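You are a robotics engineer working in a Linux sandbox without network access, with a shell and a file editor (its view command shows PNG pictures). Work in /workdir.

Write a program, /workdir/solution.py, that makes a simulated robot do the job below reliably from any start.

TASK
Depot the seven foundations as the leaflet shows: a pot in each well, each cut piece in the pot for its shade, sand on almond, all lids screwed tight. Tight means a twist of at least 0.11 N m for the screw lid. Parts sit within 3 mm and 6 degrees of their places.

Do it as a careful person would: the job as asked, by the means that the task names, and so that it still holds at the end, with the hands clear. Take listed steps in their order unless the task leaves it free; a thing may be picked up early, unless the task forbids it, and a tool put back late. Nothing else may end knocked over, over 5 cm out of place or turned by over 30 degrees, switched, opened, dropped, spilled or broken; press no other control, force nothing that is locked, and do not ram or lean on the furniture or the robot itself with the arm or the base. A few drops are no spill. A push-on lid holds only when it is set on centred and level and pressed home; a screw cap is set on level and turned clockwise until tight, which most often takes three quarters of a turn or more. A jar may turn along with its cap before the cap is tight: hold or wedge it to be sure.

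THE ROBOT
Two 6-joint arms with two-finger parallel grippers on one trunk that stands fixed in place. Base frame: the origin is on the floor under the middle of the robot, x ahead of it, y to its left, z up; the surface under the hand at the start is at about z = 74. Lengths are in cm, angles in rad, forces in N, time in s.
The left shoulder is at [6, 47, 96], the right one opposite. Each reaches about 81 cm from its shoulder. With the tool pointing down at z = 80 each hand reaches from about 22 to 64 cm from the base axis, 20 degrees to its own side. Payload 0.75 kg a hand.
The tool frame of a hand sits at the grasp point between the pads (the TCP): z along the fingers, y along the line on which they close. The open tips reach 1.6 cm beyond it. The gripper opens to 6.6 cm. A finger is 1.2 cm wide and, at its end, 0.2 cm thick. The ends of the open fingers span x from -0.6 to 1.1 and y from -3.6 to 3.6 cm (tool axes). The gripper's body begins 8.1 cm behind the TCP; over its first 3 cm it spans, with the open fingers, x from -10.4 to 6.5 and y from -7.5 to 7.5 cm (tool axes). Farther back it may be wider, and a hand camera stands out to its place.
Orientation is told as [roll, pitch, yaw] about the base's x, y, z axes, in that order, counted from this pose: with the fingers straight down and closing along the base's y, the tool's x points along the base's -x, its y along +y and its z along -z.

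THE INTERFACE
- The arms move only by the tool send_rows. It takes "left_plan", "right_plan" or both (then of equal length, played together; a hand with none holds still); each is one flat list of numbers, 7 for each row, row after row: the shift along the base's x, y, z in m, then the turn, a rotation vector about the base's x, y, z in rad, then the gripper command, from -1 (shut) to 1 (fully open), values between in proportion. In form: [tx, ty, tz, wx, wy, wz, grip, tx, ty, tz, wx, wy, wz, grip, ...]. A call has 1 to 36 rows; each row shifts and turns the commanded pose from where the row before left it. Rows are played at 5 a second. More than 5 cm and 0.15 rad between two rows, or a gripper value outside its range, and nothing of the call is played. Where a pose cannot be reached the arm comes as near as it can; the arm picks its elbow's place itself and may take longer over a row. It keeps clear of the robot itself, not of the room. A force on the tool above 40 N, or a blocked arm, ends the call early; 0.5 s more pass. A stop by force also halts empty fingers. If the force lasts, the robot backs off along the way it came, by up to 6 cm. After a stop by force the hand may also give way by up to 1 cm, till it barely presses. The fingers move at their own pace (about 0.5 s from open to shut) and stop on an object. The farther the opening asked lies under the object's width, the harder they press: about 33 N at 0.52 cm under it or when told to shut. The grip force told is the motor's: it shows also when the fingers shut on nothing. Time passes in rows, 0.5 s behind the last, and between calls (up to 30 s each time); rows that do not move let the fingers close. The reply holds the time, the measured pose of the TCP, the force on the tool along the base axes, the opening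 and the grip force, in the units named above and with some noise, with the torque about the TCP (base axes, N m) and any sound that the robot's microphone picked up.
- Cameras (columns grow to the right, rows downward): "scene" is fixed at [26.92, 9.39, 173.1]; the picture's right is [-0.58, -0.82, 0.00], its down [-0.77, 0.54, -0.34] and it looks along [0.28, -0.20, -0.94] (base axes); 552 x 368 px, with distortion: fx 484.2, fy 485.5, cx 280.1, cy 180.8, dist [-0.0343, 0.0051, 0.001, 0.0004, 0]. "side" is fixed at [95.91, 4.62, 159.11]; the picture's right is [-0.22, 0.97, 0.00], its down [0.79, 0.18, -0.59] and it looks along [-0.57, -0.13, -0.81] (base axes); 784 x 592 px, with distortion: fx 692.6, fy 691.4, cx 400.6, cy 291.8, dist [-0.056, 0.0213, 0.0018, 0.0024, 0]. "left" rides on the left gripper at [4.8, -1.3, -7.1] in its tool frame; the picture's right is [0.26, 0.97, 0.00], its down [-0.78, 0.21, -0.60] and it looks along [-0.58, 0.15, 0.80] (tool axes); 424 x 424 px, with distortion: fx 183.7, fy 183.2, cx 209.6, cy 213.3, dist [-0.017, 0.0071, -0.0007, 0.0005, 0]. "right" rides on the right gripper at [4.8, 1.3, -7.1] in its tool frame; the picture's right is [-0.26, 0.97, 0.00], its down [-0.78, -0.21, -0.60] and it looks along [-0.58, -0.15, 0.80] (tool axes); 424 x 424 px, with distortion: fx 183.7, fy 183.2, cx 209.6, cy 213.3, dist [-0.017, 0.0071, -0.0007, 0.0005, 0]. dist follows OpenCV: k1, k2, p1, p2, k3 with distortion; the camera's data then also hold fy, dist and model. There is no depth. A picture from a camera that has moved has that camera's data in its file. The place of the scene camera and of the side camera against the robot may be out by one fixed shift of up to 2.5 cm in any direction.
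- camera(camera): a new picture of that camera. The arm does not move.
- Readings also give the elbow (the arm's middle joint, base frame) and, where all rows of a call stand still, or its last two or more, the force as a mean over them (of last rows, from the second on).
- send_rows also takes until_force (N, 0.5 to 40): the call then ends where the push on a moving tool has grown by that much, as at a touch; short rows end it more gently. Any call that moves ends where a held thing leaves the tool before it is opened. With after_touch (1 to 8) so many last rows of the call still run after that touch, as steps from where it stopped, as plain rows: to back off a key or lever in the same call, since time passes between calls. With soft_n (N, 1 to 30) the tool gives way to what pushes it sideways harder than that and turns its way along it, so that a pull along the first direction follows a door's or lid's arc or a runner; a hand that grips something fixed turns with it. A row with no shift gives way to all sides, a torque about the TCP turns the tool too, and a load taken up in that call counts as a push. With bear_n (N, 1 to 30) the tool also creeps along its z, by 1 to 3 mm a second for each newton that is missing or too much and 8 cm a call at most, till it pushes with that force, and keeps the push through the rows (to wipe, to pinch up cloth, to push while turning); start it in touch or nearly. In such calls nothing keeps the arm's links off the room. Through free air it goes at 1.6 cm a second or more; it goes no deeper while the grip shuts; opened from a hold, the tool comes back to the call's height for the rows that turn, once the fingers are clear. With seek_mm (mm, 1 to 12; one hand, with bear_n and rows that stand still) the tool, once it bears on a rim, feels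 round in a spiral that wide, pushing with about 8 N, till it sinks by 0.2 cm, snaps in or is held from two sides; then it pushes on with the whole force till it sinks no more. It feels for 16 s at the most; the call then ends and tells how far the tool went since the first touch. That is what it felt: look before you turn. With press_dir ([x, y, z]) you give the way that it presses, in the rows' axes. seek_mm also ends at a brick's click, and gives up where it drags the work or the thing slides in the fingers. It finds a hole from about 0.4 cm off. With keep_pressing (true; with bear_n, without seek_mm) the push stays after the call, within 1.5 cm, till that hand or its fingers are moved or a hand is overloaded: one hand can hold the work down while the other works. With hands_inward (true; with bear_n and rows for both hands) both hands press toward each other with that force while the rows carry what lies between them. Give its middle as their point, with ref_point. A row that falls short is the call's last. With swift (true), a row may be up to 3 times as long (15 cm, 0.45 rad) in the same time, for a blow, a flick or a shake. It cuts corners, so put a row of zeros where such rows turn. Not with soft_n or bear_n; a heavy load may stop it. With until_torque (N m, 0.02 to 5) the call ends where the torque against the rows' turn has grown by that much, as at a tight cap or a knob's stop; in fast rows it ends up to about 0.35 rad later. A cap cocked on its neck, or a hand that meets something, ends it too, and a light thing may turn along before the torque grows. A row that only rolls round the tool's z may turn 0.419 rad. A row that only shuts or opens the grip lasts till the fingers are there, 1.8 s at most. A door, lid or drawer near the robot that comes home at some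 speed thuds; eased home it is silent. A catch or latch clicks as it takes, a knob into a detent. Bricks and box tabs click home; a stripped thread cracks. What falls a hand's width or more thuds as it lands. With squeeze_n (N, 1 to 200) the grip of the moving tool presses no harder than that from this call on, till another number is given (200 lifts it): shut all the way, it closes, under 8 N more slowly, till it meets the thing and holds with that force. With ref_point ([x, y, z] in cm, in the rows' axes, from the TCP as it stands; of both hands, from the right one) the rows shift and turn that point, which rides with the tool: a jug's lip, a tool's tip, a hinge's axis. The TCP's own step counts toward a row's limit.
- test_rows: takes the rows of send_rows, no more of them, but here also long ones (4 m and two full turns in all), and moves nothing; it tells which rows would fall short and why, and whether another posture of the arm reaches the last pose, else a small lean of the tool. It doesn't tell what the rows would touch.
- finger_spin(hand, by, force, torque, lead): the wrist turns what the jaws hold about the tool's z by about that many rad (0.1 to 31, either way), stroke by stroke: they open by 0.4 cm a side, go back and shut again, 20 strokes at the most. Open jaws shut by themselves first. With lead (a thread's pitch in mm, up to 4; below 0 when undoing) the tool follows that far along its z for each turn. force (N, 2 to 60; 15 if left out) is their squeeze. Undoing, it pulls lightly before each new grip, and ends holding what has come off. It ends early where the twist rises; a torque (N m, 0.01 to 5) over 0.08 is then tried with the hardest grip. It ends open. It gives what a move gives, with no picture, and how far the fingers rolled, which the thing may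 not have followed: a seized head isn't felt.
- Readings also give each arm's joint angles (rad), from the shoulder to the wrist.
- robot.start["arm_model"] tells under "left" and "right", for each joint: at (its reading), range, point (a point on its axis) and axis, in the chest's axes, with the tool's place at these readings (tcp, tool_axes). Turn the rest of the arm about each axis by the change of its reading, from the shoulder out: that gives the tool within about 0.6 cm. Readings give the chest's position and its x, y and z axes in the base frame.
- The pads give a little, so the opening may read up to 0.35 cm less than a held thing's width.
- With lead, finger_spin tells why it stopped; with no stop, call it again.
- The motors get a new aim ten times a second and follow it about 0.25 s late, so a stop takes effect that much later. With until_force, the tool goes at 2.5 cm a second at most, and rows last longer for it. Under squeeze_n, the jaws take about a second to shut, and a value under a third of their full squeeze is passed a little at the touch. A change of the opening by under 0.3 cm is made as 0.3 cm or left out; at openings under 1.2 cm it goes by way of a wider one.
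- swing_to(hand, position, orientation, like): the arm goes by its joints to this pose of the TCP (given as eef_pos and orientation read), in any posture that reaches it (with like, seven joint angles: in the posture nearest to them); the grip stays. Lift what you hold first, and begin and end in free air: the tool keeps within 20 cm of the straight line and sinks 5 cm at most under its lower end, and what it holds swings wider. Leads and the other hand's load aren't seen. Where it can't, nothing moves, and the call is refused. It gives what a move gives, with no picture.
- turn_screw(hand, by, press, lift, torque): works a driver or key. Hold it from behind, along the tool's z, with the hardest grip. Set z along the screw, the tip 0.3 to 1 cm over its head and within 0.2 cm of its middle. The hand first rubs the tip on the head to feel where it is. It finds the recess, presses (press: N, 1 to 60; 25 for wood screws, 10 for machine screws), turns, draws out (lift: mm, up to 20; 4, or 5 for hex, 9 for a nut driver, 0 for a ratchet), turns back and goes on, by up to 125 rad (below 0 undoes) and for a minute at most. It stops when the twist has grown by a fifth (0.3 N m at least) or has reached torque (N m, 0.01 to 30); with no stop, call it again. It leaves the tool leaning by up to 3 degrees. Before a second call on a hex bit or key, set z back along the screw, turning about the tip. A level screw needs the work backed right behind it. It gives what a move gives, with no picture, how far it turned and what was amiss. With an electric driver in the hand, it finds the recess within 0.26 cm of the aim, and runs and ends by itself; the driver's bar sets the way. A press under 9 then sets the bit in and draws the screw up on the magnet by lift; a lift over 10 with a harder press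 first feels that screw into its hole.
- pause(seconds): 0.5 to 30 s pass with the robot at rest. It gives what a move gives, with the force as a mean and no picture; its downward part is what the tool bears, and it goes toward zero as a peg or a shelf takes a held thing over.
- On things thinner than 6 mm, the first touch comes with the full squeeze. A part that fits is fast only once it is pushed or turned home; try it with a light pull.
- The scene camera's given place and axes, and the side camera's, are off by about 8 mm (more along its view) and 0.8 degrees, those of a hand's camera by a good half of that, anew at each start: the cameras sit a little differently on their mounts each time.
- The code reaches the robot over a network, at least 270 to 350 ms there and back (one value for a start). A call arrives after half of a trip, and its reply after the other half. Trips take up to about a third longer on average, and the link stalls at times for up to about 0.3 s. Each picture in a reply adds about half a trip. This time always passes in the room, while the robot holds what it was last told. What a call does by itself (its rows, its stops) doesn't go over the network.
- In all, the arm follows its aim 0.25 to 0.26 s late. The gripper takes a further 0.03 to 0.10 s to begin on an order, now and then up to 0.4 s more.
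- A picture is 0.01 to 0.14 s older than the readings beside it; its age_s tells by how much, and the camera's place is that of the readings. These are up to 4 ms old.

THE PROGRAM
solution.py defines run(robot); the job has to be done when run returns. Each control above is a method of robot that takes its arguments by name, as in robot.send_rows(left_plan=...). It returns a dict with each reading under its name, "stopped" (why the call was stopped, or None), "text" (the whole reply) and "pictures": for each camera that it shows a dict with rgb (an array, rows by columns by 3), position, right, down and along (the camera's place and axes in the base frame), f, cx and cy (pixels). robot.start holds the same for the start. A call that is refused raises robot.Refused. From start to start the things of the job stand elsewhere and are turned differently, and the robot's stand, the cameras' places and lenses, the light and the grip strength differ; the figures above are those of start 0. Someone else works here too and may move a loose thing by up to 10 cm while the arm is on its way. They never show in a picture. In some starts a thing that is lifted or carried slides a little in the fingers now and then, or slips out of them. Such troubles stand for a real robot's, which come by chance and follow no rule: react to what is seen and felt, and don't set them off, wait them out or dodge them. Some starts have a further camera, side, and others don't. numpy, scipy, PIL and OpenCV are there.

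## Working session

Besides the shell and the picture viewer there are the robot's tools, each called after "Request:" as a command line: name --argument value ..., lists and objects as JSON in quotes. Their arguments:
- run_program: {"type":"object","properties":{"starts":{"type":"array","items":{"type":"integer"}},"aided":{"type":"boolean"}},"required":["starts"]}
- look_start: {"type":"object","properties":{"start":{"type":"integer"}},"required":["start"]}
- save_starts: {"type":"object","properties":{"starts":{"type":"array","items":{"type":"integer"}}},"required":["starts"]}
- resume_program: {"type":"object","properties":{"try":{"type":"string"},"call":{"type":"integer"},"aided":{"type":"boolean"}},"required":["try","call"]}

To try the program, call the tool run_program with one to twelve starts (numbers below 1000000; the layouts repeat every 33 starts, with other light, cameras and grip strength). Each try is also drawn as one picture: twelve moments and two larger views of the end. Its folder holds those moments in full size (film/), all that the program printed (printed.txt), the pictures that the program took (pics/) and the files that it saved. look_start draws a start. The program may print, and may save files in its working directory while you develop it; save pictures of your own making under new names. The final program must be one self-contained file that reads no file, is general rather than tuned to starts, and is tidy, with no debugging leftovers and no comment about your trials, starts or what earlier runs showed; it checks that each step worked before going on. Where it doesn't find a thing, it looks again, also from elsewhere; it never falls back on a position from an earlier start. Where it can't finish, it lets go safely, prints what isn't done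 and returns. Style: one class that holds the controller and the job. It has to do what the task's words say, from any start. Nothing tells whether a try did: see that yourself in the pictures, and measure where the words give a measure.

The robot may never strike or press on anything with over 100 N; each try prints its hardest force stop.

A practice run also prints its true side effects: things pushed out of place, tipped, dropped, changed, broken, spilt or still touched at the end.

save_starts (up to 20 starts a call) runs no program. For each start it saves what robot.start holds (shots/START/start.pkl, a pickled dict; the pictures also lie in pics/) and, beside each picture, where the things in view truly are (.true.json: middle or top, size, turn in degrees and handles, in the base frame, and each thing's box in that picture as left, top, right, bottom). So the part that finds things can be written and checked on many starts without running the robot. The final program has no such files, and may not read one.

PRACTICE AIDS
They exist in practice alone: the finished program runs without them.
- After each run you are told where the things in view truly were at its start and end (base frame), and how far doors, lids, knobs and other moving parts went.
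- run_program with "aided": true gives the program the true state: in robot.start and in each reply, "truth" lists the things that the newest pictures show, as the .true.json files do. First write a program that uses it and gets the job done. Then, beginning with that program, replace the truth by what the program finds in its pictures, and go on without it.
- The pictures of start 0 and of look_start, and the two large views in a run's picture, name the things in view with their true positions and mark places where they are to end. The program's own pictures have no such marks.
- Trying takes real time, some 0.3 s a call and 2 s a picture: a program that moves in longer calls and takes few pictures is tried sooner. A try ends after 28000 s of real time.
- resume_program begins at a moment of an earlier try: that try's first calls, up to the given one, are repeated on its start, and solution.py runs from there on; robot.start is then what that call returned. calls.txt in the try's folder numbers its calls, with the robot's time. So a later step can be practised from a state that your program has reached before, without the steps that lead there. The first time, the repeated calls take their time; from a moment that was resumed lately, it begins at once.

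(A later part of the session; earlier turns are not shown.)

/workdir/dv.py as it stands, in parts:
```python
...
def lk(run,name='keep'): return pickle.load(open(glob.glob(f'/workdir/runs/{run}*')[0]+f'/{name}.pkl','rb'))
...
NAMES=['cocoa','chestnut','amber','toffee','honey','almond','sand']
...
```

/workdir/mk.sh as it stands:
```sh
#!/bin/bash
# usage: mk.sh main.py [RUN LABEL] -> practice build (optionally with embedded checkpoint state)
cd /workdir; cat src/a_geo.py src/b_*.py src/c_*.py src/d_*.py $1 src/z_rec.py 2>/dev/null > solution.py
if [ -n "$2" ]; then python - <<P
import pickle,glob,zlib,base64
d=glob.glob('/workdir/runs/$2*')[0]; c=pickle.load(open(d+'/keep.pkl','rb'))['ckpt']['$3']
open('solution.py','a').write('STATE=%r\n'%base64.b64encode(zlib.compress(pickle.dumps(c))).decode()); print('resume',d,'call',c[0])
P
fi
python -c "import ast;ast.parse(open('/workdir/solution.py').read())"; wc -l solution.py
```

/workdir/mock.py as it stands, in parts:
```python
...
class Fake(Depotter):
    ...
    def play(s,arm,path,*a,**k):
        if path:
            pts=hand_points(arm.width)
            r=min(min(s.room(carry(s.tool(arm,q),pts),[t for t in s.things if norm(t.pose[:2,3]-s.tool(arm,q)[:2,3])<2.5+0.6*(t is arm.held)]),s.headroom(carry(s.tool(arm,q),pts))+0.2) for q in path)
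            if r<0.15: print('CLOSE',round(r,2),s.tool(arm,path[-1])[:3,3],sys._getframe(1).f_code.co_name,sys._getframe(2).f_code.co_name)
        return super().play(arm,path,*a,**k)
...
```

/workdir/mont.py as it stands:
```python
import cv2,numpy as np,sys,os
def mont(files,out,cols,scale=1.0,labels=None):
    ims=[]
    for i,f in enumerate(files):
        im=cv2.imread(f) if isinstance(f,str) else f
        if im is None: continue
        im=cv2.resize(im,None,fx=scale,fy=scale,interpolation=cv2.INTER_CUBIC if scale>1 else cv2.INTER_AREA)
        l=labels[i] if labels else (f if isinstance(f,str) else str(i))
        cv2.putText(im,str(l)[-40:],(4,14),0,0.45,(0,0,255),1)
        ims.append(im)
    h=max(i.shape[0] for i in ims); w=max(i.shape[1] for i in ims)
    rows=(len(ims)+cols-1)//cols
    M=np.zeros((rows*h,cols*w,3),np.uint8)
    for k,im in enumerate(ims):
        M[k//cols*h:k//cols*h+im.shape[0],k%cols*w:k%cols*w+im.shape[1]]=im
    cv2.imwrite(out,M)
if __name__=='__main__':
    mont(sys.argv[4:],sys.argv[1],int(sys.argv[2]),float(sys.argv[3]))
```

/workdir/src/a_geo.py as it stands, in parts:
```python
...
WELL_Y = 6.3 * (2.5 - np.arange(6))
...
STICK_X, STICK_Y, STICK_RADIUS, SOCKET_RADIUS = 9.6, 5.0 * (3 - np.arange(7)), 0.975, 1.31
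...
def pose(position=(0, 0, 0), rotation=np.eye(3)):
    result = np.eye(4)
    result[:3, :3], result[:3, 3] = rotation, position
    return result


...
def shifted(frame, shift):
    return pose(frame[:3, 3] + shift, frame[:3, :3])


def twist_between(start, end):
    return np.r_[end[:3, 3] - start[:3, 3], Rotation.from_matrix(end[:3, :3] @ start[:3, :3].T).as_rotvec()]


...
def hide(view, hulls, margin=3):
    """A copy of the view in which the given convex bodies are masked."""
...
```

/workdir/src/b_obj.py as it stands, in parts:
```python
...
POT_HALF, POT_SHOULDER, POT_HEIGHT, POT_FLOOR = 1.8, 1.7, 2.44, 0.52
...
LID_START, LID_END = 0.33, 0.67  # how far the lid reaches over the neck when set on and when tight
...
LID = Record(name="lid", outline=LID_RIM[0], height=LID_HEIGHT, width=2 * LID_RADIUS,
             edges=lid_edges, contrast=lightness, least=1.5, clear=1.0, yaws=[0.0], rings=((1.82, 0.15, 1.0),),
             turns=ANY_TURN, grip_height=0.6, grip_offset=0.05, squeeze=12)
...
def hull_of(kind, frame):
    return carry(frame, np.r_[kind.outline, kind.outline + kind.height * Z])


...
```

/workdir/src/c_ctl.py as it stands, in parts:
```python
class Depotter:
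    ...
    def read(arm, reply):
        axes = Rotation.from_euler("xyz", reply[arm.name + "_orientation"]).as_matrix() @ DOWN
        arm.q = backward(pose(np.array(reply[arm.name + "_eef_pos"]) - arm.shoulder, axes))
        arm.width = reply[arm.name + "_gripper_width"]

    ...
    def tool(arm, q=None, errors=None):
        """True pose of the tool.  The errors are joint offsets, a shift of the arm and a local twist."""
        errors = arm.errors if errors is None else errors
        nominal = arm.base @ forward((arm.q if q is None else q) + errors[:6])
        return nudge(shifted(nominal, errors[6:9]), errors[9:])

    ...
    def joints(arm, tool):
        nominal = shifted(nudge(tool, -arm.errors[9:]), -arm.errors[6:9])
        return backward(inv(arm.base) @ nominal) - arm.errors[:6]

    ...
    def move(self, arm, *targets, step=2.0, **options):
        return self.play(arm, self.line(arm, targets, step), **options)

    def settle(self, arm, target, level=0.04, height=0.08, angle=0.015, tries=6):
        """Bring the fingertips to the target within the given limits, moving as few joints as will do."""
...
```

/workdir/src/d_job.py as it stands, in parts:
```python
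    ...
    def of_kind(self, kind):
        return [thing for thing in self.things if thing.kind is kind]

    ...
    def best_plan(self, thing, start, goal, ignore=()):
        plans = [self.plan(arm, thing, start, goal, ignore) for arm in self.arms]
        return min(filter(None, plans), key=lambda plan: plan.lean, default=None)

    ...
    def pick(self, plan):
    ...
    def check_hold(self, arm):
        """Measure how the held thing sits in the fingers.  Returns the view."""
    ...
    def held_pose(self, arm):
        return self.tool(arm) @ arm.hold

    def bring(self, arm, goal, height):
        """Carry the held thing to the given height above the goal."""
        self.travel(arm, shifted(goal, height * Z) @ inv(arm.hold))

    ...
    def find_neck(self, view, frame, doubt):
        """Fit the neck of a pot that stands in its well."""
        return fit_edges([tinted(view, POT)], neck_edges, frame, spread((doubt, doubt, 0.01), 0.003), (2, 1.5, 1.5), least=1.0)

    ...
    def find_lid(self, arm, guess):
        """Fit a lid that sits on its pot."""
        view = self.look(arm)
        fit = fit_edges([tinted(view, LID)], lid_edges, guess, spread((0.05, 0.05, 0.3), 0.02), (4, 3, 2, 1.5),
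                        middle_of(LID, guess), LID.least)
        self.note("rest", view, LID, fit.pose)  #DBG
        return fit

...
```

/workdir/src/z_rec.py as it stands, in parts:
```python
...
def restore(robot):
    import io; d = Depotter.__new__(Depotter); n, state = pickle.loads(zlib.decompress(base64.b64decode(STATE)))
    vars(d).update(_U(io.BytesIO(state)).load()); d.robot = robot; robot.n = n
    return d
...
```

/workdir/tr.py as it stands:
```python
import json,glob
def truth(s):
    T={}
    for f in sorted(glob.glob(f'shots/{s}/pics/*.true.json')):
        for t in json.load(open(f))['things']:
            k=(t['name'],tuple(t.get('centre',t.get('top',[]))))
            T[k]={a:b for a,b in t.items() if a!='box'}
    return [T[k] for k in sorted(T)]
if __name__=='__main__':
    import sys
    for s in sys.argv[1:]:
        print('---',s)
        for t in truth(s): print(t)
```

View /workdir/v/a.png

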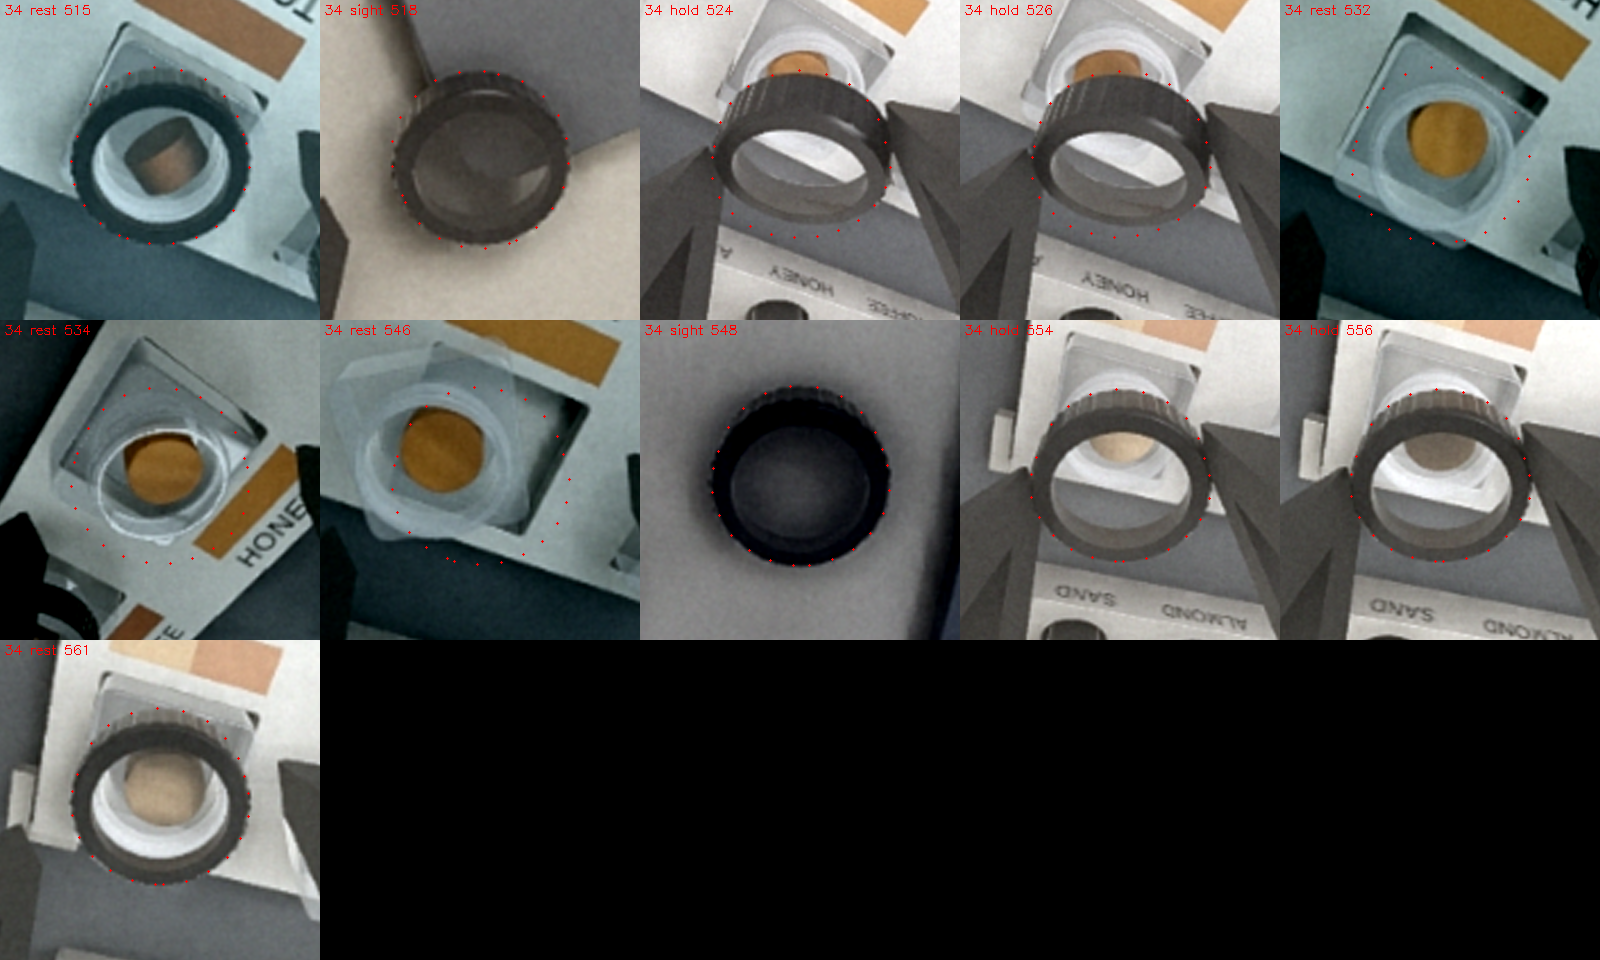

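```bash
cd /workdir && cat > t41.py <<'E'
from dv import *
# piece offsets (mm, tilt) relative to well centre, at each picture where it changes
for run in sys.argv[1:]:
    K=lk(run); T0=K['truth']
    org=np.mean([np.array(t['centre'])-(9.6,STICK_Y[NAMES.index(t['name'].split()[1])],0) for t in T0 if 'cut' in t['name']],0)*(1,1,0)
    print('##',run,org)
    last={}; H={n:[] for n in NAMES}
    for label,v,kn,T,n in K['notes']:
        tr=v.truth; tr=tr['things'] if isinstance(tr,dict) else tr
        for t in tr or []:
            if 'cut' not in t['name']: continue
            nm=t['name'].split()[1]; i=NAMES.index(nm); p=np.array(t['centre'])-org-(0,WELL_Y[min(i,5)],0)
            if norm(p[:2])>3 or p[2]>77.4: continue
            s=f"({p[0]*10:.0f},{p[1]*10:.0f},{p[2]:.1f},{t['tilt']:.0f})"
            if last.get(nm)!=s: H[nm].append(f"{n}{label[0]}{(kn or ' ')[0]}{s}")
            last[nm]=s
    for nm in NAMES: print(nm[:4],' '.join(H[nm]))
E
python t41.py 020_start{34,40,51,55,76,87,94} | cut -c1-330
```

```text
## 020_start34 [48.  -5.5  0. ]
coco 157pp(-1,-1,76.2,0) 297rl(1,-1,76.2,0) 320rl(2,-2,76.2,0) 384rl(3,-2,76.2,0)
ches 172pp(-1,-0,76.2,0) 320rl(0,-0,76.2,0) 347rl(-1,4,76.2,0) 384rl(0,2,76.2,0) 462rl(0,4,76.2,0)
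ambe 186pp(0,-1,76.2,0) 320rl(1,-1,76.2,0) 462rl(1,1,76.2,0) 515rl(2,1,76.2,0)
toff 201pp(-1,1,76.2,0) 320rl(0,-0,76.2,0) 462rl(0,1,76.2,0) 479rl(0,3,76.6,90) 515rl(2,2,76.6,90) 546rl(2,3,76.6,90)
hone 216pp(0,-1,76.2,0) 384rl(0,-2,76.2,0) 462rl(0,-1,76.2,0) 532rl(-1,1,76.4,13) 546rl(-1,-10,76.9,0) 585rl(0,-9,76.9,0)
almo 232pp(0,1,76.2,0) 320rl(1,1,76.2,0) 546rl(2,1,76.2,0) 585rl(0,1,76.2,0)
sand 246pp(-2,1,77.1,0) 546rl(-1,1,77.1,0) 585rl(-3,2,77.1,0)
## 020_start40 [48.  -5.5  0. ]
coco 205pp(-2,-2,76.2,0) 326rl(-4,-2,76.2,0) 382sl(-24,-18,77.3,88)
ches 227pp(-3,-1,76.5,15) 379rl(2,-3,76.5,14) 406rl(3,-2,76.5,14) 471rl(4,-6,76.2,0) 599rl(5,-5,76.2,0) 644rl(5,-4,76.2,0)
ambe 247pp(2,1,76.2,0) 379rl(5,-0,76.2,0) 471rl(5,-1,76.2,0) 496rl(5,1,76.2,0) 537rl(4,1,76.2,0) 599rl(6,1,76.2,0) 686rl(5,1,76.2,0)
toff 261pp(-2,1,76.2,0) 379rl(1,1,76.2,0) 471rl(1,-0,76.2,0) 537rl(0,-0,76.2,0) 554rl(1,1,76.2,0) 599rl(3,2,76.2,0)
hone 277pp(0,0,76.2,0) 379rl(2,-2,76.2,0) 471rl(3,-2,76.2,0) 537rl(2,-2,76.2,0) 599rl(3,-1,76.2,0) 617rl(5,0,76.2,0) 686rl(4,0,76.2,0)
almo 289pp(0,-1,76.2,0) 379rl(1,-2,76.2,0) 471rl(2,-2,76.2,0) 537rl(1,-2,76.2,0) 599rl(3,-1,76.2,0) 644rl(2,-1,76.2,0) 661rl(4,1,76.2,0)
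sand 305pp(0,-1,77.1,0) 379rl(1,-2,77.1,0) 471rl(2,-2,77.1,0) 537rl(1,-2,77.1,0) 599rl(3,-1,77.1,0) 644rl(2,-1,77.1,0) 661rl(5,1,77.1,0) 686rl(4,1,77.1,0)
## 020_start51 [48.  -5.5  0. ]
coco 216pp(0,-1,76.2,0) 341rl(1,-1,76.2,0) 493rl(2,-1,76.2,0)
ches 229pp(-1,-0,76.2,0) 364rl(0,-0,76.2,0) 401rl(1,-1,76.2,0) 441rl(1,-0,76.2,0) 493rl(2,-1,76.2,0)
ambe 
toff 
hone 264pp(-1,-1,76.2,0) 417rl(2,-4,76.2,0) 441rl(3,-2,76.2,0) 493rl(4,-2,76.2,0)
almo 279pp(0,-1,76.2,0) 441rl(1,-1,76.2,0) 460rl(4,2,76.2,0) 493rl(4,1,76.2,0)
sand 291pp(0,1,77.1,0) 441rl(1,1,77.1,0) 460rl(2,4,77.1,0) 493rl(3,2,77.1,0)
## 020_start55 [ 53.  -15.5   0. ]
coco 
ches 162pp(0,-0,76.2,0) 266rl(-1,-0,76.2,0) 383rl(0,-0,76.2,0) 470rl(1,-0,76.2,0)
ambe 177pp(1,0,76.2,0) 320rl(2,0,76.2,0) 345rl(1,3,76.2,0) 383rl(2,2,76.2,0) 430rl(3,2,76.2,0) 470rl(3,3,76.2,0) 523rl(4,3,76.2,0)
toff 191pp(-1,-2,76.2,0) 320rl(-1,-0,76.2,0) 401rl(3,-0,76.2,0) 470rl(4,-0,76.2,0)
hone 210pp(-2,1,76.2,0) 320rl(-1,1,76.2,0) 446rl(-2,-1,76.2,0) 470rl(-1,-1,76.2,0) 523rl(0,-1,76.2,0)
almo 223pp(0,-1,76.2,0) 241pp(-1,-1,76.2,0) 470rl(1,-1,76.2,0) 523rl(1,1,76.2,0)
sand 238hp(1,-1,77.4,0) 241pp(0,-2,77.1,0) 320rl(0,-1,77.1,0) 383rl(0,-2,77.1,0) 470rl(1,-1,77.1,0) 486rl(3,-2,77.1,0) 523rl(0,-1,77.1,0)
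## 020_start76 [48.  -5.5  0. ]
coco 
ches 236pp(-1,1,76.2,0) 333rl(2,2,76.2,0) 403rl(4,2,76.2,0) 527rl(4,4,76.2,0)
ambe 251pp(0,-1,76.2,0) 403rl(1,-2,76.2,0) 428rl(1,-4,76.2,0) 476rl(2,-2,76.2,0)
toff 264pp(-1,1,76.2,0) 403rl(0,-0,76.2,0) 476rl(0,1,76.2,0) 500rl(-2,2,76.2,0) 527rl(-3,2,76.2,0)
hone 278pp(0,0,76.2,0) 403rl(0,-1,76.2,0) 476rl(0,0,76.2,0) 527rl(1,0,76.2,0)
almo 290pp(-1,1,76.2,0) 403rl(-1,-1,76.2,0) 476rl(-1,1,76.2,0)
sand 303pp(0,1,77.1,0) 403rl(0,-1,77.1,0) 476rl(0,1,77.1,0)
## 020_start87 [ 48.  -15.5   0. ]
coco 201pp(0,-1,76.2,0) 220pp(0,-2,76.2,0) 300rl(-1,-2,76.2,0) 349rl(1,-3,76.2,0) 472rl(2,-3,76.2,0)
ches 
ambe 
toff 
hone 
almo 266pp(0,-1,76.2,0) 440rl(1,-1,76.2,0) 472rl(2,-1,76.2,0)
sand 280pp(-1,1,77.1,0) 349rl(0,-1,77.1,0) 440rl(1,-1,77.1,0) 472rl(2,-1,77.1,0)
## 020_start94 [ 48.  -10.5   0. ]
coco 200pp(-1,-1,76.2,0) 422rl(0,1,76.2,0)
ches 213pp(1,2,76.2,0) 345rl(1,-0,76.2,0) 422rl(2,1,76.2,0)
ambe 
toff 
hone 242pp(-2,-1,76.2,0) 384rl(-2,1,76.2,0) 399rl(-3,1,76.2,0) 422rl(-2,1,76.2,0)
almo 254pp(-1,1,76.2,0) 422rl(0,1,76.2,0) 447rl(-2,-2,76.2,0) 471rl(-1,-1,76.2,0)
sand 266pp(-1,-1,77.1,0) 447rl(-2,-4,77.1,0)
```

```bash
cd /workdir && ls runs; cat e10.py e11.py; for r in runs/01[5-9]*; do echo "#### $r"; cut -c1-200 $r/printed.txt | tail -32; done
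```

```text
003_start9
004_start0
005_start0
006_start0
006_start14
006_start9
007_start14
008_start14
009_start0
010_start0
011_start0
012_start34
012_start40
012_start51
012_start55
012_start62
012_start76
012_start87
012_start94
013_start34
014_start34
015_start34
016_start34
017_start34
018_start34
019_start34
020_start34
020_start40
020_start51
020_start55
020_start62
020_start76
020_start87
020_start94


def show(d, arm, label, ref):
    r = arm.reply
    print('     ', label, twist_between(ref, d.tool(arm) @ arm.hold), 'F', r[arm.name + '_ft_force'], 'M', r[arm.name + '_moment'], arm.width, r[arm.name + '_grip_force'], r['text'][r['text'].find('ound'):][:80] if 'ound' in r['text'] else '')

def main(robot, keep):
    d = restore(robot)
    lids = sorted(d.of_kind(LID), key=lambda t: t.pose[1, 3])
    thing, well = lids[2], 5
    top = pose((0, WELL_Y[well], PALETTE_Z - WELL_DEPTH + POT_HEIGHT))
    pot = min(d.of_kind(POT), key=lambda t: norm(t.pose[:3, 3] - top[:3, 3]))
    pcs = [t for t in d.pieces if t.pose[0, 3] < 3]
    plan = d.best_plan(thing, shifted(top, -0.5 * Z), [pot] + pcs); arm = plan.arm
    print('plan', arm.name, np.degrees(plan.lean), thing.pose[:3, 3])
    d.pick(arm, thing, plan.grip); d.check_hold(arm, d.look(arm))
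    top = shifted(plan.goal, 0.5 * Z)
    d.bring(arm, top, 1.5); d.check_hold(arm, d.look(arm))
    d.move(arm, shifted(top, 0.25 * Z) @ inv(arm.hold), step=0.7, hold=2); d.check_hold(arm, d.look(arm))
    d.settle(arm, shifted(top, 0.25 * Z) @ inv(arm.hold), 0.05, 0.12, 0.015); show(d, arm, 'hover', top)
    d.checkpoint('hover')
    for h in (-0.2, -0.5, -0.8, -1.2):
        d.move(arm, shifted(top, h * Z) @ inv(arm.hold), step=0.5, hold=2, free=False); show(d, arm, h, top)
    d.note('pressed', d.look(arm), LID, d.tool(arm) @ arm.hold)
    hold = arm.hold; grip = d.tool(arm); d.let_go(arm)
    v = d.look(arm)
    f = fit_edges([tinted(v, LID)], lid_edges, thing.pose, spread((.1, .1, .3), .03), (4, 3, 2, 1.5), middle_of(LID, thing.pose), 1.5)
    print('resting', f.share, twist_between(top, f.pose)); d.note('rest', v, LID, f.pose)
    d.checkpoint('rest')
    seat = pose((0, WELL_Y[well], f.pose[2, 3]))
    az = np.arctan2(*(seat[:3, 3] - arm.base[:3, 3])[1::-1])
    for stroke in range(4):
        at = lambda a, dz=0: shifted(seat, dz * Z) @ grip_pose(LID, az + a, 0)
        d.move(arm, shifted(d.tool(arm), 0.0 * Z), at(1.0, 1.5), at(1.0), width=4.9, hold=2); d.settle(arm, at(1.0), 0.1, 0.1, 0.03)
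        d.play(arm, [arm.q], width=0, hold=1, free=False, squeeze_n=12)
        arm.hold = inv(at(1.0)) @ seat; show(d, arm, 'grip', seat)
        for a in np.arange(0.6, -1.01, -0.4):
            d.move(arm, at(a, -0.3), hold=2, free=False); show(d, arm, round(a - 1, 1), seat)
        d.play(arm, [arm.q], width=4.9, hold=1, free=False); show(d, arm, 'open', seat)
        d.move(arm, shifted(d.tool(arm), 2.5 * Z), hold=2); v = d.look(arm)
        f = fit_edges([tinted(v, LID)], lid_edges, seat, spread((.05, .05, .3), .02), (4, 3, 2, 1.5), middle_of(LID, seat), 1.5)
        print('resting', f.share, twist_between(top, f.pose)); d.note('rest', v, LID, f.pose); seat[2, 3] = f.pose[2, 3]
        d.checkpoint(f'stroke{stroke}')
    print(arm.reply['text'])


def tr(robot):
    T = robot.truth; T = T['things'] if isinstance(T, dict) else T
    return ' '.join(f"{t['name'].split()[1][:3]}{(np.array(t.get('centre', t.get('top'))) - (48, -21.25, 76)).round(2).tolist()} {t['yaw']:.0f}/{t['tilt']}" for t in T if 44 < t.get('centre', t.get('top'))[0] < 52 and -24 < t.get('centre', t.get('top'))[1] < -18).replace(', ', ' ')

def show(d, arm, label, ref):
    r = arm.reply; tw = twist_between(ref, d.tool(arm) @ arm.hold)
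    print(label, tw[:3].round(2), (tw[3:5] * 1000).round(), 'Fz', r[arm.name + '_ft_force'][2], tr(d.robot), r['text'][r['text'].find('ound'):][:80] if 'ound' in r['text'] else '')

def main(robot, keep):
    d = restore(robot); arm = d.right
    top = d.tool(arm) @ arm.hold; top[:3, 3] = (-0.04, WELL_Y[5] - 0.05, PALETTE_Z - WELL_DEPTH + POT_HEIGHT)
    top = pose(top[:3, 3], turn(yaw_of(top) * Z))
    q = d.joints(arm, shifted(top, -0.18 * Z) @ inv(arm.hold))
    lift = lambda h: q - np.eye(6)[1] * h / 48
    d.settle(arm, d.tool(arm, lift(0.4)), 0.025, 0.1, 0.01, 12); show(d, arm, 'hover', top)
    q = arm.q
    for h in (0.3, 0.7):
        d.play(arm, [q + np.eye(6)[1] * k / 48 for k in (h - 0.2, h - 0.1, h)], hold=1, free=False); show(d, arm, f'down {h}', top)
    d.play(arm, [q + np.eye(6)[1] * 1.2 / 48], hold=1, free=False); show(d, arm, f'press', top)
#### runs/015_start34
      settle [ 0.6  1.1  0.9  5.8 -8.  -3.7] [2, 3, 4, 5]
      grip [-0.009 -0.07  -0.016 -0.004  0.006 -0.   ] F [-0.7, -1.3, 1.1] M [0.11, -0.07, 0.0] 3.64 10.7 
      -0.4 [ 0.131  0.069 -0.099  0.005 -0.004 -0.376] F [-3.0, -2.2, 5.3] M [-0.13, 0.01, 0.2] 3.62 10.4 
      -0.8 [ 0.129  0.053 -0.156  0.     0.001 -0.769] F [-3.5, -2.3, 4.5] M [-0.12, 0.09, 0.27] 3.62 10.2 
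      -1.2 [ 0.129  0.012 -0.151  0.003 -0.006 -1.172] F [3.9, 3.2, -3.3] M [0.04, -0.09, 0.31] 3.62 10.6 
      -1.6 [ 0.126 -0.006 -0.238  0.005 -0.002 -1.584] F [-0.9, 0.0, 3.5] M [0.04, -0.04, 0.15] 3.64 11.2 
      -2.0 [-0.147  0.083 -0.257 -0.001 -0.001 -1.968] F [4.2, 2.2, -5.4] M [0.03, -0.18, 0.27] 3.64 10.2 
      open [-0.156  0.142 -0.235  0.001  0.002 -1.97 ] F [-0.3, -0.3, -1.7] M [0.04, -0.18, 0.0] 4.94 0.0 
resting 0.8285714285714286 [-0.025 -0.013 -0.669 -0.003 -0.001 -0.   ]
== checkpoint stroke3 208
time_s: 427.3
left_eef_pos: [34.9, 47.38, 98.77]
left_orientation: [0.042, -0.054, -0.056]
left_ft_force: [0.2, -0.4, -1.2]
left_mean force: [0.12, 0.23, 0.05]
left_moment: [0.0, -0.02, -0.04]
left_gripper_width: 2.48
left_grip_force: 0.0
left_joint angles: [0.014, -0.234, 0.0, 2.07, -0.042, 1.251, -0.03]
left_elbow: [4.81, 47.01, 126.6]
right_eef_pos: [48.08, -21.15, 81.23]
right_orientation: [-0.012, -0.02, -0.442]
right_ft_force: [0.6, -0.1, -3.7]
right_mean force: [-0.15, 0.51, -4.3]
right_moment: [0.03, -0.19, 0.02]
right_gripper_width: 4.94
right_grip_force: 0.0
right_joint angles: [0.56, 0.667, 0.0, 1.417, -0.024, 1.058, 1.014]
right_elbow: [25.69, -34.7, 115.9]
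right joints allow a turn about the tool's z of: [1.92, -4.014]
chest position: [-0.02, 0.02, 96.01]
chest axes: [[1.0, 0.0, 0.0], [0.0, 1.0, 0.0], [0.0, 0.0, 1.0]]
#### runs/016_start34
      0.2 [0.041 0.057 0.31 ] F [-1.0, -0.2, 0.4] pot[47.9, -21.3, 76.4] 0/0 almond[47.7, -21.3, 76.2] -90/0 sand[47.8, -21.3, 77.1] -16/0 lid[48.0, -21.2, 78.4] -90/1 
      0.14 [-0.008  0.014  0.13 ] F [1.8, 0.7, 2.0] pot[47.9, -21.3, 76.4] 0/0 almond[47.7, -21.3, 76.2] -90/0 sand[47.8, -21.3, 77.1] -16/0 lid[48.0, -21.2, 78.2] -90/1 
      0.08 [-0.11  -0.021 -0.117] F [-3.5, -2.5, 1.6] pot[47.9, -21.3, 76.4] 0/0 almond[47.7, -21.3, 76.2] -90/0 sand[47.8, -21.3, 77.1] -16/0 lid[47.9, -21.3, 78.0] -90/1 
      0.02 [-0.09  -0.031 -0.117] F [4.2, 2.4, -2.8] pot[47.9, -21.3, 76.4] 0/0 almond[47.7, -21.3, 76.2] -90/0 sand[47.8, -21.3, 77.1] -16/0 lid[47.9, -21.3, 78.0] -90/1 
      -0.04 [-0.089 -0.026 -0.086] F [2.5, 1.5, -2.9] pot[47.9, -21.3, 76.4] 0/0 almond[47.7, -21.3, 76.2] -90/0 sand[47.8, -21.3, 77.1] -16/0 lid[47.9, -21.3, 78.0] -90/1 
      -0.1 [ 0.024 -0.042 -0.091] F [2.7, 2.7, 0.5] pot[47.9, -21.3, 76.4] 0/0 almond[47.7, -21.2, 76.2] -90/0 sand[47.8, -21.3, 77.1] -15/0 lid[48.0, -21.3, 78.0] -90/1 
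      -0.16 [ 0.058 -0.019 -0.222] F [0.0, -1.1, 0.8] pot[48.0, -21.3, 76.5] 0/2 almond[48.2, -21.1, 76.2] -89/2 sand[48.4, -21.1, 77.1] -18/2 lid[48.0, -21.2, 77.9] -91/2 
      -0.22 [-0.052 -0.01  -0.239] F [-1.9, -1.4, -1.5] pot[47.9, -21.3, 76.5] 0/1 almond[48.1, -21.1, 76.2] -88/1 sand[48.3, -21.1, 77.1] -17/1 lid[47.9, -21.3, 77.9] -90/1 
      -0.28 [ 0.033  0.003 -0.362] F [0.6, 1.2, 6.7] pot[48.0, -21.2, 76.4] 1/0 almond[48.2, -21.0, 76.1] -88/0 sand[48.4, -21.1, 77.0] -17/0 lid[48.0, -21.2, 77.8] -90/0 
      -0.34 [ 0.033  0.003 -0.362] F [-2.4, -0.2, 5.7] pot[48.0, -21.2, 76.4] 1/0 almond[48.2, -21.0, 76.1] -88/0 sand[48.4, -21.1, 77.0] -17/0 lid[48.0, -21.2, 77.8] -90/0 
      -0.4 [ 0.033  0.013 -0.362] F [-1.5, -0.7, 5.8] pot[48.0, -21.2, 76.4] 1/0 almond[48.2, -21.0, 76.1] -88/0 sand[48.4, -21.1, 77.0] -17/0 lid[48.0, -21.2, 77.8] -90/0 
      -0.46 [ 0.033  0.013 -0.362] F [-5.8, -4.6, 5.3] pot[48.0, -21.2, 76.4] 1/0 almond[48.2, -21.0, 76.1] -88/0 sand[48.4, -21.1, 77.0] -17/0 lid[48.0, -21.2, 77.8] -90/0 
      -0.52 [ 0.033  0.023 -0.362] F [-4.4, -4.0, 5.6] pot[48.0, -21.2, 76.4] 1/0 almond[48.2, -21.0, 76.1] -88/0 sand[48.4, -21.1, 77.0] -17/0 lid[48.0, -21.2, 77.8] -90/0 
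      -0.58 [ 0.039  0.02  -0.362] F [-5.0, -3.8, 5.9] pot[48.0, -21.2, 76.4] 1/0 almond[48.2, -21.0, 76.1] -88/0 sand[48.4, -21.1, 77.0] -17/0 lid[48.0, -21.2, 77.8] -90/0 
      -0.64 [ 0.063  0.022 -0.382] F [-2.6, -1.6, 7.5] pot[48.0, -21.2, 76.4] 1/0 almond[48.2, -21.0, 76.1] -88/0 sand[48.4, -21.1, 77.0] -17/0 lid[48.0, -21.2, 77.7] -90/0 
#### runs/017_start34
      settle [-0.4 -0.5 -2.1 -0.   0.  -0. ] [2, 3, 4, 5]
      settle [-1.2 -0.3 -0.9 -2.2  6.7  1.3] [2, 3, 4, 5]
      settle [ 1.1  0.2  0.8 -1.9  0.1  1.4] [2, 3, 4, 5]
      settle [1.1 0.8 0.8 0.3 0.2 0.3] [2, 3, 4, 5]
      low [-0.006  0.021  0.159] F [-4.8, -3.2, -0.4] pot[47.9, -21.3, 76.4] 0/0 sand[47.7, -21.3, 77.1] -16/0 lid[48.0, -21.2, 78.3] -90/1 
      open [-0.06   0.025  0.17 ] F [0.2, 0.7, 0.5] pot[47.9, -21.3, 76.4] 0/0 sand[48.0, -21.1, 77.1] 4/0 lid[46.2, -22.7, 77.4] -84/34 
      open [-0.05   0.025  0.17 ] F [0.3, 0.2, -0.3] pot[47.9, -21.3, 76.4] 0/0 sand[48.0, -21.1, 77.1] 4/0 lid[46.2, -22.7, 77.4] -84/34 
      up [-0.223 -0.079  2.35 ] F [0.1, 0.5, -4.3] pot[47.9, -21.3, 76.4] 0/0 sand[48.0, -21.1, 77.1] 4/0 lid[46.2, -22.7, 77.4] -84/34 
#### runs/018_start34
down -1.0 [ 0.33  0.21 -0.38] Fz 9.5 pot[0.0 -0.05 0.4] 0/1 san[-0.2 -0.05 1.0] -15/1 lid[0.2 0.15 1.9] -89/10 
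      STOPPED stopped in row 3 (right hand): the held thing left the tool; the commanded pose is now the measured one 2.14
Traceback (most recent call last):
  File "solution.py", line 1064, in run
    main(rec, KEEP)
    ~~~~^^^^^^^^^^^
  File "solution.py", line 1030, in main
    d.move(arm, at(0.6), step=0.5, hold=2); show(d, arm, 'up', top)
    ~~~~~~^^^^^^^^^^^^^^^^^^^^^^^^^^^^^^^^
  File "solution.py", line 739, in move
    return self.play(arm, self.line(arm, targets, step), **options)
           ~~~~~~~~~^^^^^^^^^^^^^^^^^^^^^^^^^^^^^^^^^^^^^^^^^^^^^^^
  File "solution.py", line 701, in play
    raise Lost
<run_path>.Lost
#### runs/019_start34
hover [0.14 0.06 0.28] [-1. -3.] Fz 0.5 pot[-0.1 -0.05 0.4] 0/0 san[-0.2 -0.05 1.1] -16/0 lid[0.1 0.05 2.4] -90/1 
down 0.3 [-0.06 -0.03 -0.33] [-7.  8.] Fz 1.9 pot[-0.1 -0.05 0.4] 0/0 san[-0.2 -0.05 1.1] -15/0 lid[-0.1 -0.05 1.8] -90/1 
down 0.7 [-0.02 -0.03 -0.38] [-6.  5.] Fz 7.7 pot[-0.1 -0.05 0.4] 0/0 san[-0.2 -0.05 1.0] -15/0 lid[-0.1 -0.05 1.7] -90/0 
press [-0.02 -0.07 -0.48] [-8.  9.] Fz 9.5 pot[-0.1 -0.05 0.4] 0/0 san[-0.2 -0.05 1.0] -15/0 lid[-0.1 -0.05 1.7] -90/0 
```

```bash
cd /workdir && for s in 34 40 51 55 76 87 94; do echo "## $s"; grep -A5 "pick lid" runs/020_start$s/out.txt >/dev/null; python - <<E
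import re
L=open('/workdir/runs/020_start$s/out.txt').read().split('\n')
for i,l in enumerate(L):
    if 'hover' in l:
        j=i
        while 'pick lid' not in L[j]: j-=1
        k=i
        while 'hold' not in L[k]: k-=1
        print(L[j].split('[')[0][9:], L[k].strip()[5:].split(']')[0]+']', '|', l.strip()[6:].split('pot')[0], l.split('call')[1], '|', ' '.join(x.strip() for x in L[i+1:i+4] if 'down' in x or 'rest' in x or 'STOP' in x))
E
done | sed 's/  */ /g'
```

```text
## 34
left 0 1.63 [ 0.03 -0. -0.04 0. -0.02 0. ] | [ 0.02 -0.02 0.18] 293 | down [-0.06 0.07 -0.13 0. 0. 0. ] [2.2, -2.6, 3.7] rest 0.79 [-0.04 0.03 -0.33 -0. 0. ]
right 21 1.39 [-0.04 0. 0.01 0. -0.03 -0. ] | [0.06 0.07 0.26] 343 | down [ 0.02 0.03 -0.2 -0.01 0. 0. ] [-8.8, -10.2, 3.5] rest 0.89 [ 0.05 0. -0.39 0. -0.01]
right 9 1.37 [-0.03 -0.01 0.06 -0. -0.02 0. ] | [-0.05 0.03 -0.04] 407 | down [-0.06 0.01 -0.18 0. 0. 0. ] [-6.7, -6.4, 4.6] rest 0.8 [ 0.04 -0.07 -0.37 -0. 0. ]
right 0 1.65 [ 0. -0.01 0.02 -0. -0.01 0. ] | [0.04 0.03 0. ] 475 | down [ 0.13 0.1 0.08 -0. -0. 0. ] [3.5, 3.4, 4.7] rest 0.9 [ 0.01 0.03 -0.3 0.01 -0.01]
right 3 0.81 [-0.11 -0.03 -0. -0. 0.03 -0. ] | [-0.02 -0.03 0.03] 528 | down [ 0.07 -0.01 0.19 0. -0.01 0.01] [-2.2, -1.6, 6.1] rest 0.2 [ 0.03 -0.02 -0.44 -0. 0. ]
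right 0 1.65 [-0.01 -0. -0.03 -0. -0.03 0. ] | [ 0.03 -0.01 0.04] 557 | down [-0.03 -0.05 -0.1 -0. 0. 0. ] [-3.4, -1.4, 1.2] rest 0.89 [-0.01 -0.02 -0.35 0.01 0. ]
## 40
left 21 1.33 [ 0. -0.01 -0.02 -0. -0.01 0. ] | [-0.02 0.03 0.02] 322 | down [-0.03 0.05 -0.21 0. 0.01 0. ] [-2.3, 2.4, 3.5] rest 0.91 [-0.04 -0.04 -0.42 -0.01 -0.01]
right 21 1.61 [ 0.01 -0.01 0.03 0. -0.01 -0. ] | [0.04 0.05 0.04] 402 | down [ 0.17 0.18 0.42 0.01 -0.01 -0. ] [-4.0, -5.2, 6.0] rest 0.26 [ 0.07 -0.15 -0.1 -0. -0. ]
right 9 1.4 [ 0. -0. 0.03 -0. -0.03 0. ] | [-0.01 0.01 0.06] 492 | down [ 0.06 0.08 0.08 0.01 -0.01 0. ] [-1.2, -0.9, 2.4] rest 0.84 [ 0.03 -0.06 -0.41 0. -0. ]
right 0 1.6 [-0. 0. -0.05 -0. -0.02 0. ] | [-0.04 -0.01 -0.1 ] 550 | down [-0.01 -0.03 -0.16 -0. -0. -0. ] [-1.2, 0.5, 6.9] rest 0.77 [ 0.04 -0.02 -0.33 -0. -0.01]
right 0 1.7 [ 0.02 0. -0.07 -0. -0.02 -0. ] | [-0.04 -0.01 -0.03] 613 | down [ 0.01 -0.04 -0.15 -0. -0.01 0. ] [-4.4, -4.2, 4.8] rest 0.8 [ 0.02 0.01 -0.33 -0. 0. ]
right 0 1.58 [ 0.03 0. -0.06 -0. -0.02 -0. ] | [0.02 0.04 0.06] 657 | down [-0. -0.01 -0.17 -0.01 -0. 0. ] [-2.4, -1.4, 1.8] rest 0.71 [-0.04 -0. -0.37 0. -0. ]
## 51
left 0 1.52 [-0.03 0.01 -0.1 0. -0.02 -0. ] | [ 0.08 -0.04 0.09] 312 | down [ 0.01 -0.01 -0.25 0. -0. 0. ] [-2.1, 1.3, 2.8] rest 0.74 [-0.01 0.01 -0.47 0. -0.01]
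right 24 1.13 [ 0.03 -0.01 -0.02 -0. 0.01 0. ] | [ 0.03 -0.01 -0.01] 360 | down [-0.02 -0.08 -0.15 -0. 0.01 0. ] [-4.0, -4.1, 3.4] rest 0.9 [-0.02 -0.01 -0.41 0.02 -0.01]
right 0 1.51 [-0.02 -0.01 -0.05 -0. -0.03 0. ] | [ 0.01 0.01 -0.09] 413 | down [-0.01 0.05 -0.28 0. 0. -0. ] [-5.1, -3.7, 2.4] rest 0.76 [-0.08 -0.05 -0.34 0. 0. ]
right 0 1.53 [ 0.02 -0.02 -0.03 -0. -0.02 -0. ] | [ 0.03 0.02 -0.06] 456 | down [ 0.04 0.04 -0.18 0. 0. -0. ] [-3.3, -2.2, 4.1] rest 0.83 [ 0.03 0.03 -0.37 0.01 -0. ]
## 55
right 12 1.48 [ 0.03 0. -0. -0. -0.03 0. ] | [-0.05 -0.01 -0.08] 262 | down [-0.06 -0.01 -0.24 -0. -0. -0. ] [-3.3, -3.0, 5.8] rest 0.87 [-0.07 -0.02 -0.3 0. -0. ]
right 6 1.67 [ 0.06 -0.01 -0.03 0. 0.01 -0. ] | [-0.02 -0.03 0.02] 341 | down [-0.13 -0.1 -0.11 -0. 0. -0.01] [-7.2, -5.6, 1.4] rest 0.89 [-0.04 -0.01 -0.36 0.02 0. ]
right 0 1.6 [ 0.04 0.01 -0.02 -0. -0.01 -0. ] | [-0.01 0.03 0.02] 397 | down [ 0.04 0.04 -0.1 -0. 0. 0. ] [-6.1, -4.0, 4.6] rest 0.84 [ 0.01 -0.05 -0.23 0. -0. ]
right 0 1.27 [ 0.03 -0.01 -0.1 -0. -0.02 -0. ] | [0. 0.02 0.1 ] 442 | down [-0.06 -0.05 -0.15 0. 0. -0. ] [-7.5, -3.8, 3.1] rest 0.6 [ 0.08 -0.01 -0.46 -0.01 0.01]
right 6 1.56 [ 0.01 -0.02 0.01 -0. -0.05 0. ] | [-0.02 -0.03 -0.07] 482 | down [-0.06 -0.07 -0.16 0. 0. 0. ] [-5.3, -1.9, 3.9] rest 0.83 [-0.11 -0.09 -0.32 -0. 0.01]
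## 76
left 12 1.55 [-0.04 0.01 -0.04 -0. -0.01 0. ] | [-0.01 0.02 -0.08] 329 | down [ 0.08 -0.06 -0.2 -0.01 -0.01 -0.01] [1.9, -2.2, 5.2] rest 0.83 [-0.02 0.01 -0.3 0.01 -0. ]
right 9 1.28 [-0. 0.01 -0.06 -0. -0.01 0. ] | [0.04 0.04 0.25] 424 | down [-0.17 -0.1 -0.04 -0. 0. -0. ] [1.5, 1.4, 2.6] rest 0.84 [ 0.01 -0.07 -0.43 -0. -0.01]
right 0 1.62 [-0.01 -0.01 -0.02 0. -0.01 0. ] | [-0.1 0.07 -0.06] 496 | down [-0.05 0.06 -0.17 0. 0. -0. ] [-3.0, -2.3, 2.3] rest 0.86 [-0.04 -0.03 -0.37 -0. -0. ]
## 87
right 18 1.39 [-0.03 -0.01 0.02 0. -0.02 -0. ] | [-0.02 0.01 0. ] 296 | down [-0.03 -0.02 -0.09 0. -0. 0. ] [-0.8, -1.1, 2.0] rest 0.84 [-0.02 0.03 -0.43 0.01 -0.01]
right 6 1.5 [-0.12 -0.01 -0. -0. -0.01 0. ] | [-0.03 0.03 -0.05] 365 | down [ 0.05 -0.01 0.19 -0. -0. -0. ] [0.5, 0.9, 2.7] rest 0.19 [ 0.02 -0.08 -0.67 0. 0. ]
right 0 1.65 [-0.04 -0.02 -0.02 -0. -0.03 -0. ] | [-0.03 -0.02 -0.05] 436 | down [ 0.01 -0.08 -0.09 0. -0. 0.01] [1.0, 0.6, 2.5] rest 0.76 [ 0.04 -0.08 -0.39 0. 0. ]
## 94
right 15 1.38 [-0.02 -0. 0.06 -0. -0. 0. ] | [-0.03 -0.03 -0.01] 341 | down [-0. -0.08 -0.29 -0. 0. -0. ] [1.9, 2.4, 2.7] rest 0.86 [-0.05 0.02 -0.49 0.01 -0. ]
right 0 1.58 [-0.06 -0.02 0.04 -0. -0.02 0. ] | [ 0.01 0.02 -0.1 ] 395 | down [-0.01 0. -0.21 0. 0. -0. ] [-1.9, -0.9, 3.7] rest 0.79 [-0.03 -0.02 -0.41 -0. -0.01]
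right 0 1.62 [ 0.01 -0.02 -0.03 0. -0.02 0. ] | [ 0.01 -0.02 -0.04] 443 | down [-0.08 -0.09 -0.24 -0.01 0. -0. ] [-0.7, -0.4, 3.2] rest 0.83 [-0.04 -0.04 -0.46 0. -0. ]
```

```bash
cd /workdir
cat > e13.py <<'E'


TAIL = 200
def tr(d, well):
    T = d.robot.truth; T = T['things'] if isinstance(T, dict) else T
    o = np.array([48, -5.5 + well.pose[1, 3], 76]); out = []
    for t in T:
        p = np.array(t.get('centre', t.get('top'))) - o
        if norm(p[:2]) < 3.5 and t['name'].split()[1] != 'xx': out.append(f"{t['name'].split()[1][:3]}({p[0]*10:.0f} {p[1]*10:.0f} {p[2]*10:.0f}) {t['yaw']:.0f}/{t['tilt']}")
    return ' '.join(out)

def show(d, arm, well, label, ref):
    d.robot.camera(camera=arm.name)
    tw = twist_between(ref, d.tool(arm) @ arm.hold)
    print(f'{label:8}', (tw[:3] * 10).round(1), (tw[3:5] * 1000).round(), 'Fz', arm.reply[arm.name + '_ft_force'][2], arm.width, tr(d, well))

def hover(d, arm, well, goal):
    rim = shifted(well.pose, POT_HEIGHT * Z)
    d.bring(arm, goal, 1.9)
    for height in (1.0, 0.5):
        view = hide(d.check_hold(arm), [hull_of(LID, d.held_pose(arm))], 2)
        well.pot.pose = d.find_neck(view, well.pot.pose, 0.03).pose
        top = pose((*well.pot.pose[:2, 3], rim[2, 3]), goal[:3, :3])
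        d.move(arm, shifted(top, height * Z) @ inv(arm.hold), step=0.7, hold=2)
    return top

def main(robot, keep):
    d = restore(robot)
    lids = sorted(d.of_kind(LID), key=lambda t: t.pose[1, 3])
    for well, lid, h in zip(d.wells[::-1], [lids[0], lids[2], lids[3], lids[4]], (0.0, -0.1, 0.0, -0.1)):
        rim = shifted(well.pose, POT_HEIGHT * Z)
        plan = d.best_plan(lid, lid.pose, shifted(rim, -LID_START * Z), [well.pot, *well.pieces]); arm = plan.arm
        d.pick(plan)
        top = hover(d, arm, well, plan.goal)
        q = d.joints(arm, shifted(top, h * Z) @ inv(arm.hold)); lower = np.eye(6)[1] / norm((top - arm.base)[:2, 3])
        d.settle(arm, d.tool(arm, q - (0.35 - h) * lower), 0.035, 0.12, 0.012, 10)
        show(d, arm, well, 'hover', top)
        q0, k = arm.q, 0
        while (d.held_pose(arm) - top)[2, 3] > h + 0.07 and k < 12:
            k += 1
            d.play(arm, [q0 + 0.06 * k * lower], hold=1, free=False); show(d, arm, well, 'down', top)
        arm.held = None
        d.play(arm, [], width=LID.width + 0.15, hold=1, free=False); show(d, arm, well, 'open', top)
        d.play(arm, [], width=LID.width + 0.8, hold=1, free=False); show(d, arm, well, 'open2', top)
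        d.move(arm, shifted(d.tool(arm), 2 * Z), hold=2)
        fit = d.find_lid(arm, shifted(top, -LID_START * Z)); print('rest', fit.share, twist_between(top, fit.pose), tr(d, well))
        lid.pose, lid.loose = fit.pose, False
E
./mk.sh e13.py 020_start34 pieces
```

```text
resume /workdir/runs/020_start34 call 246
1429 solution.py
```

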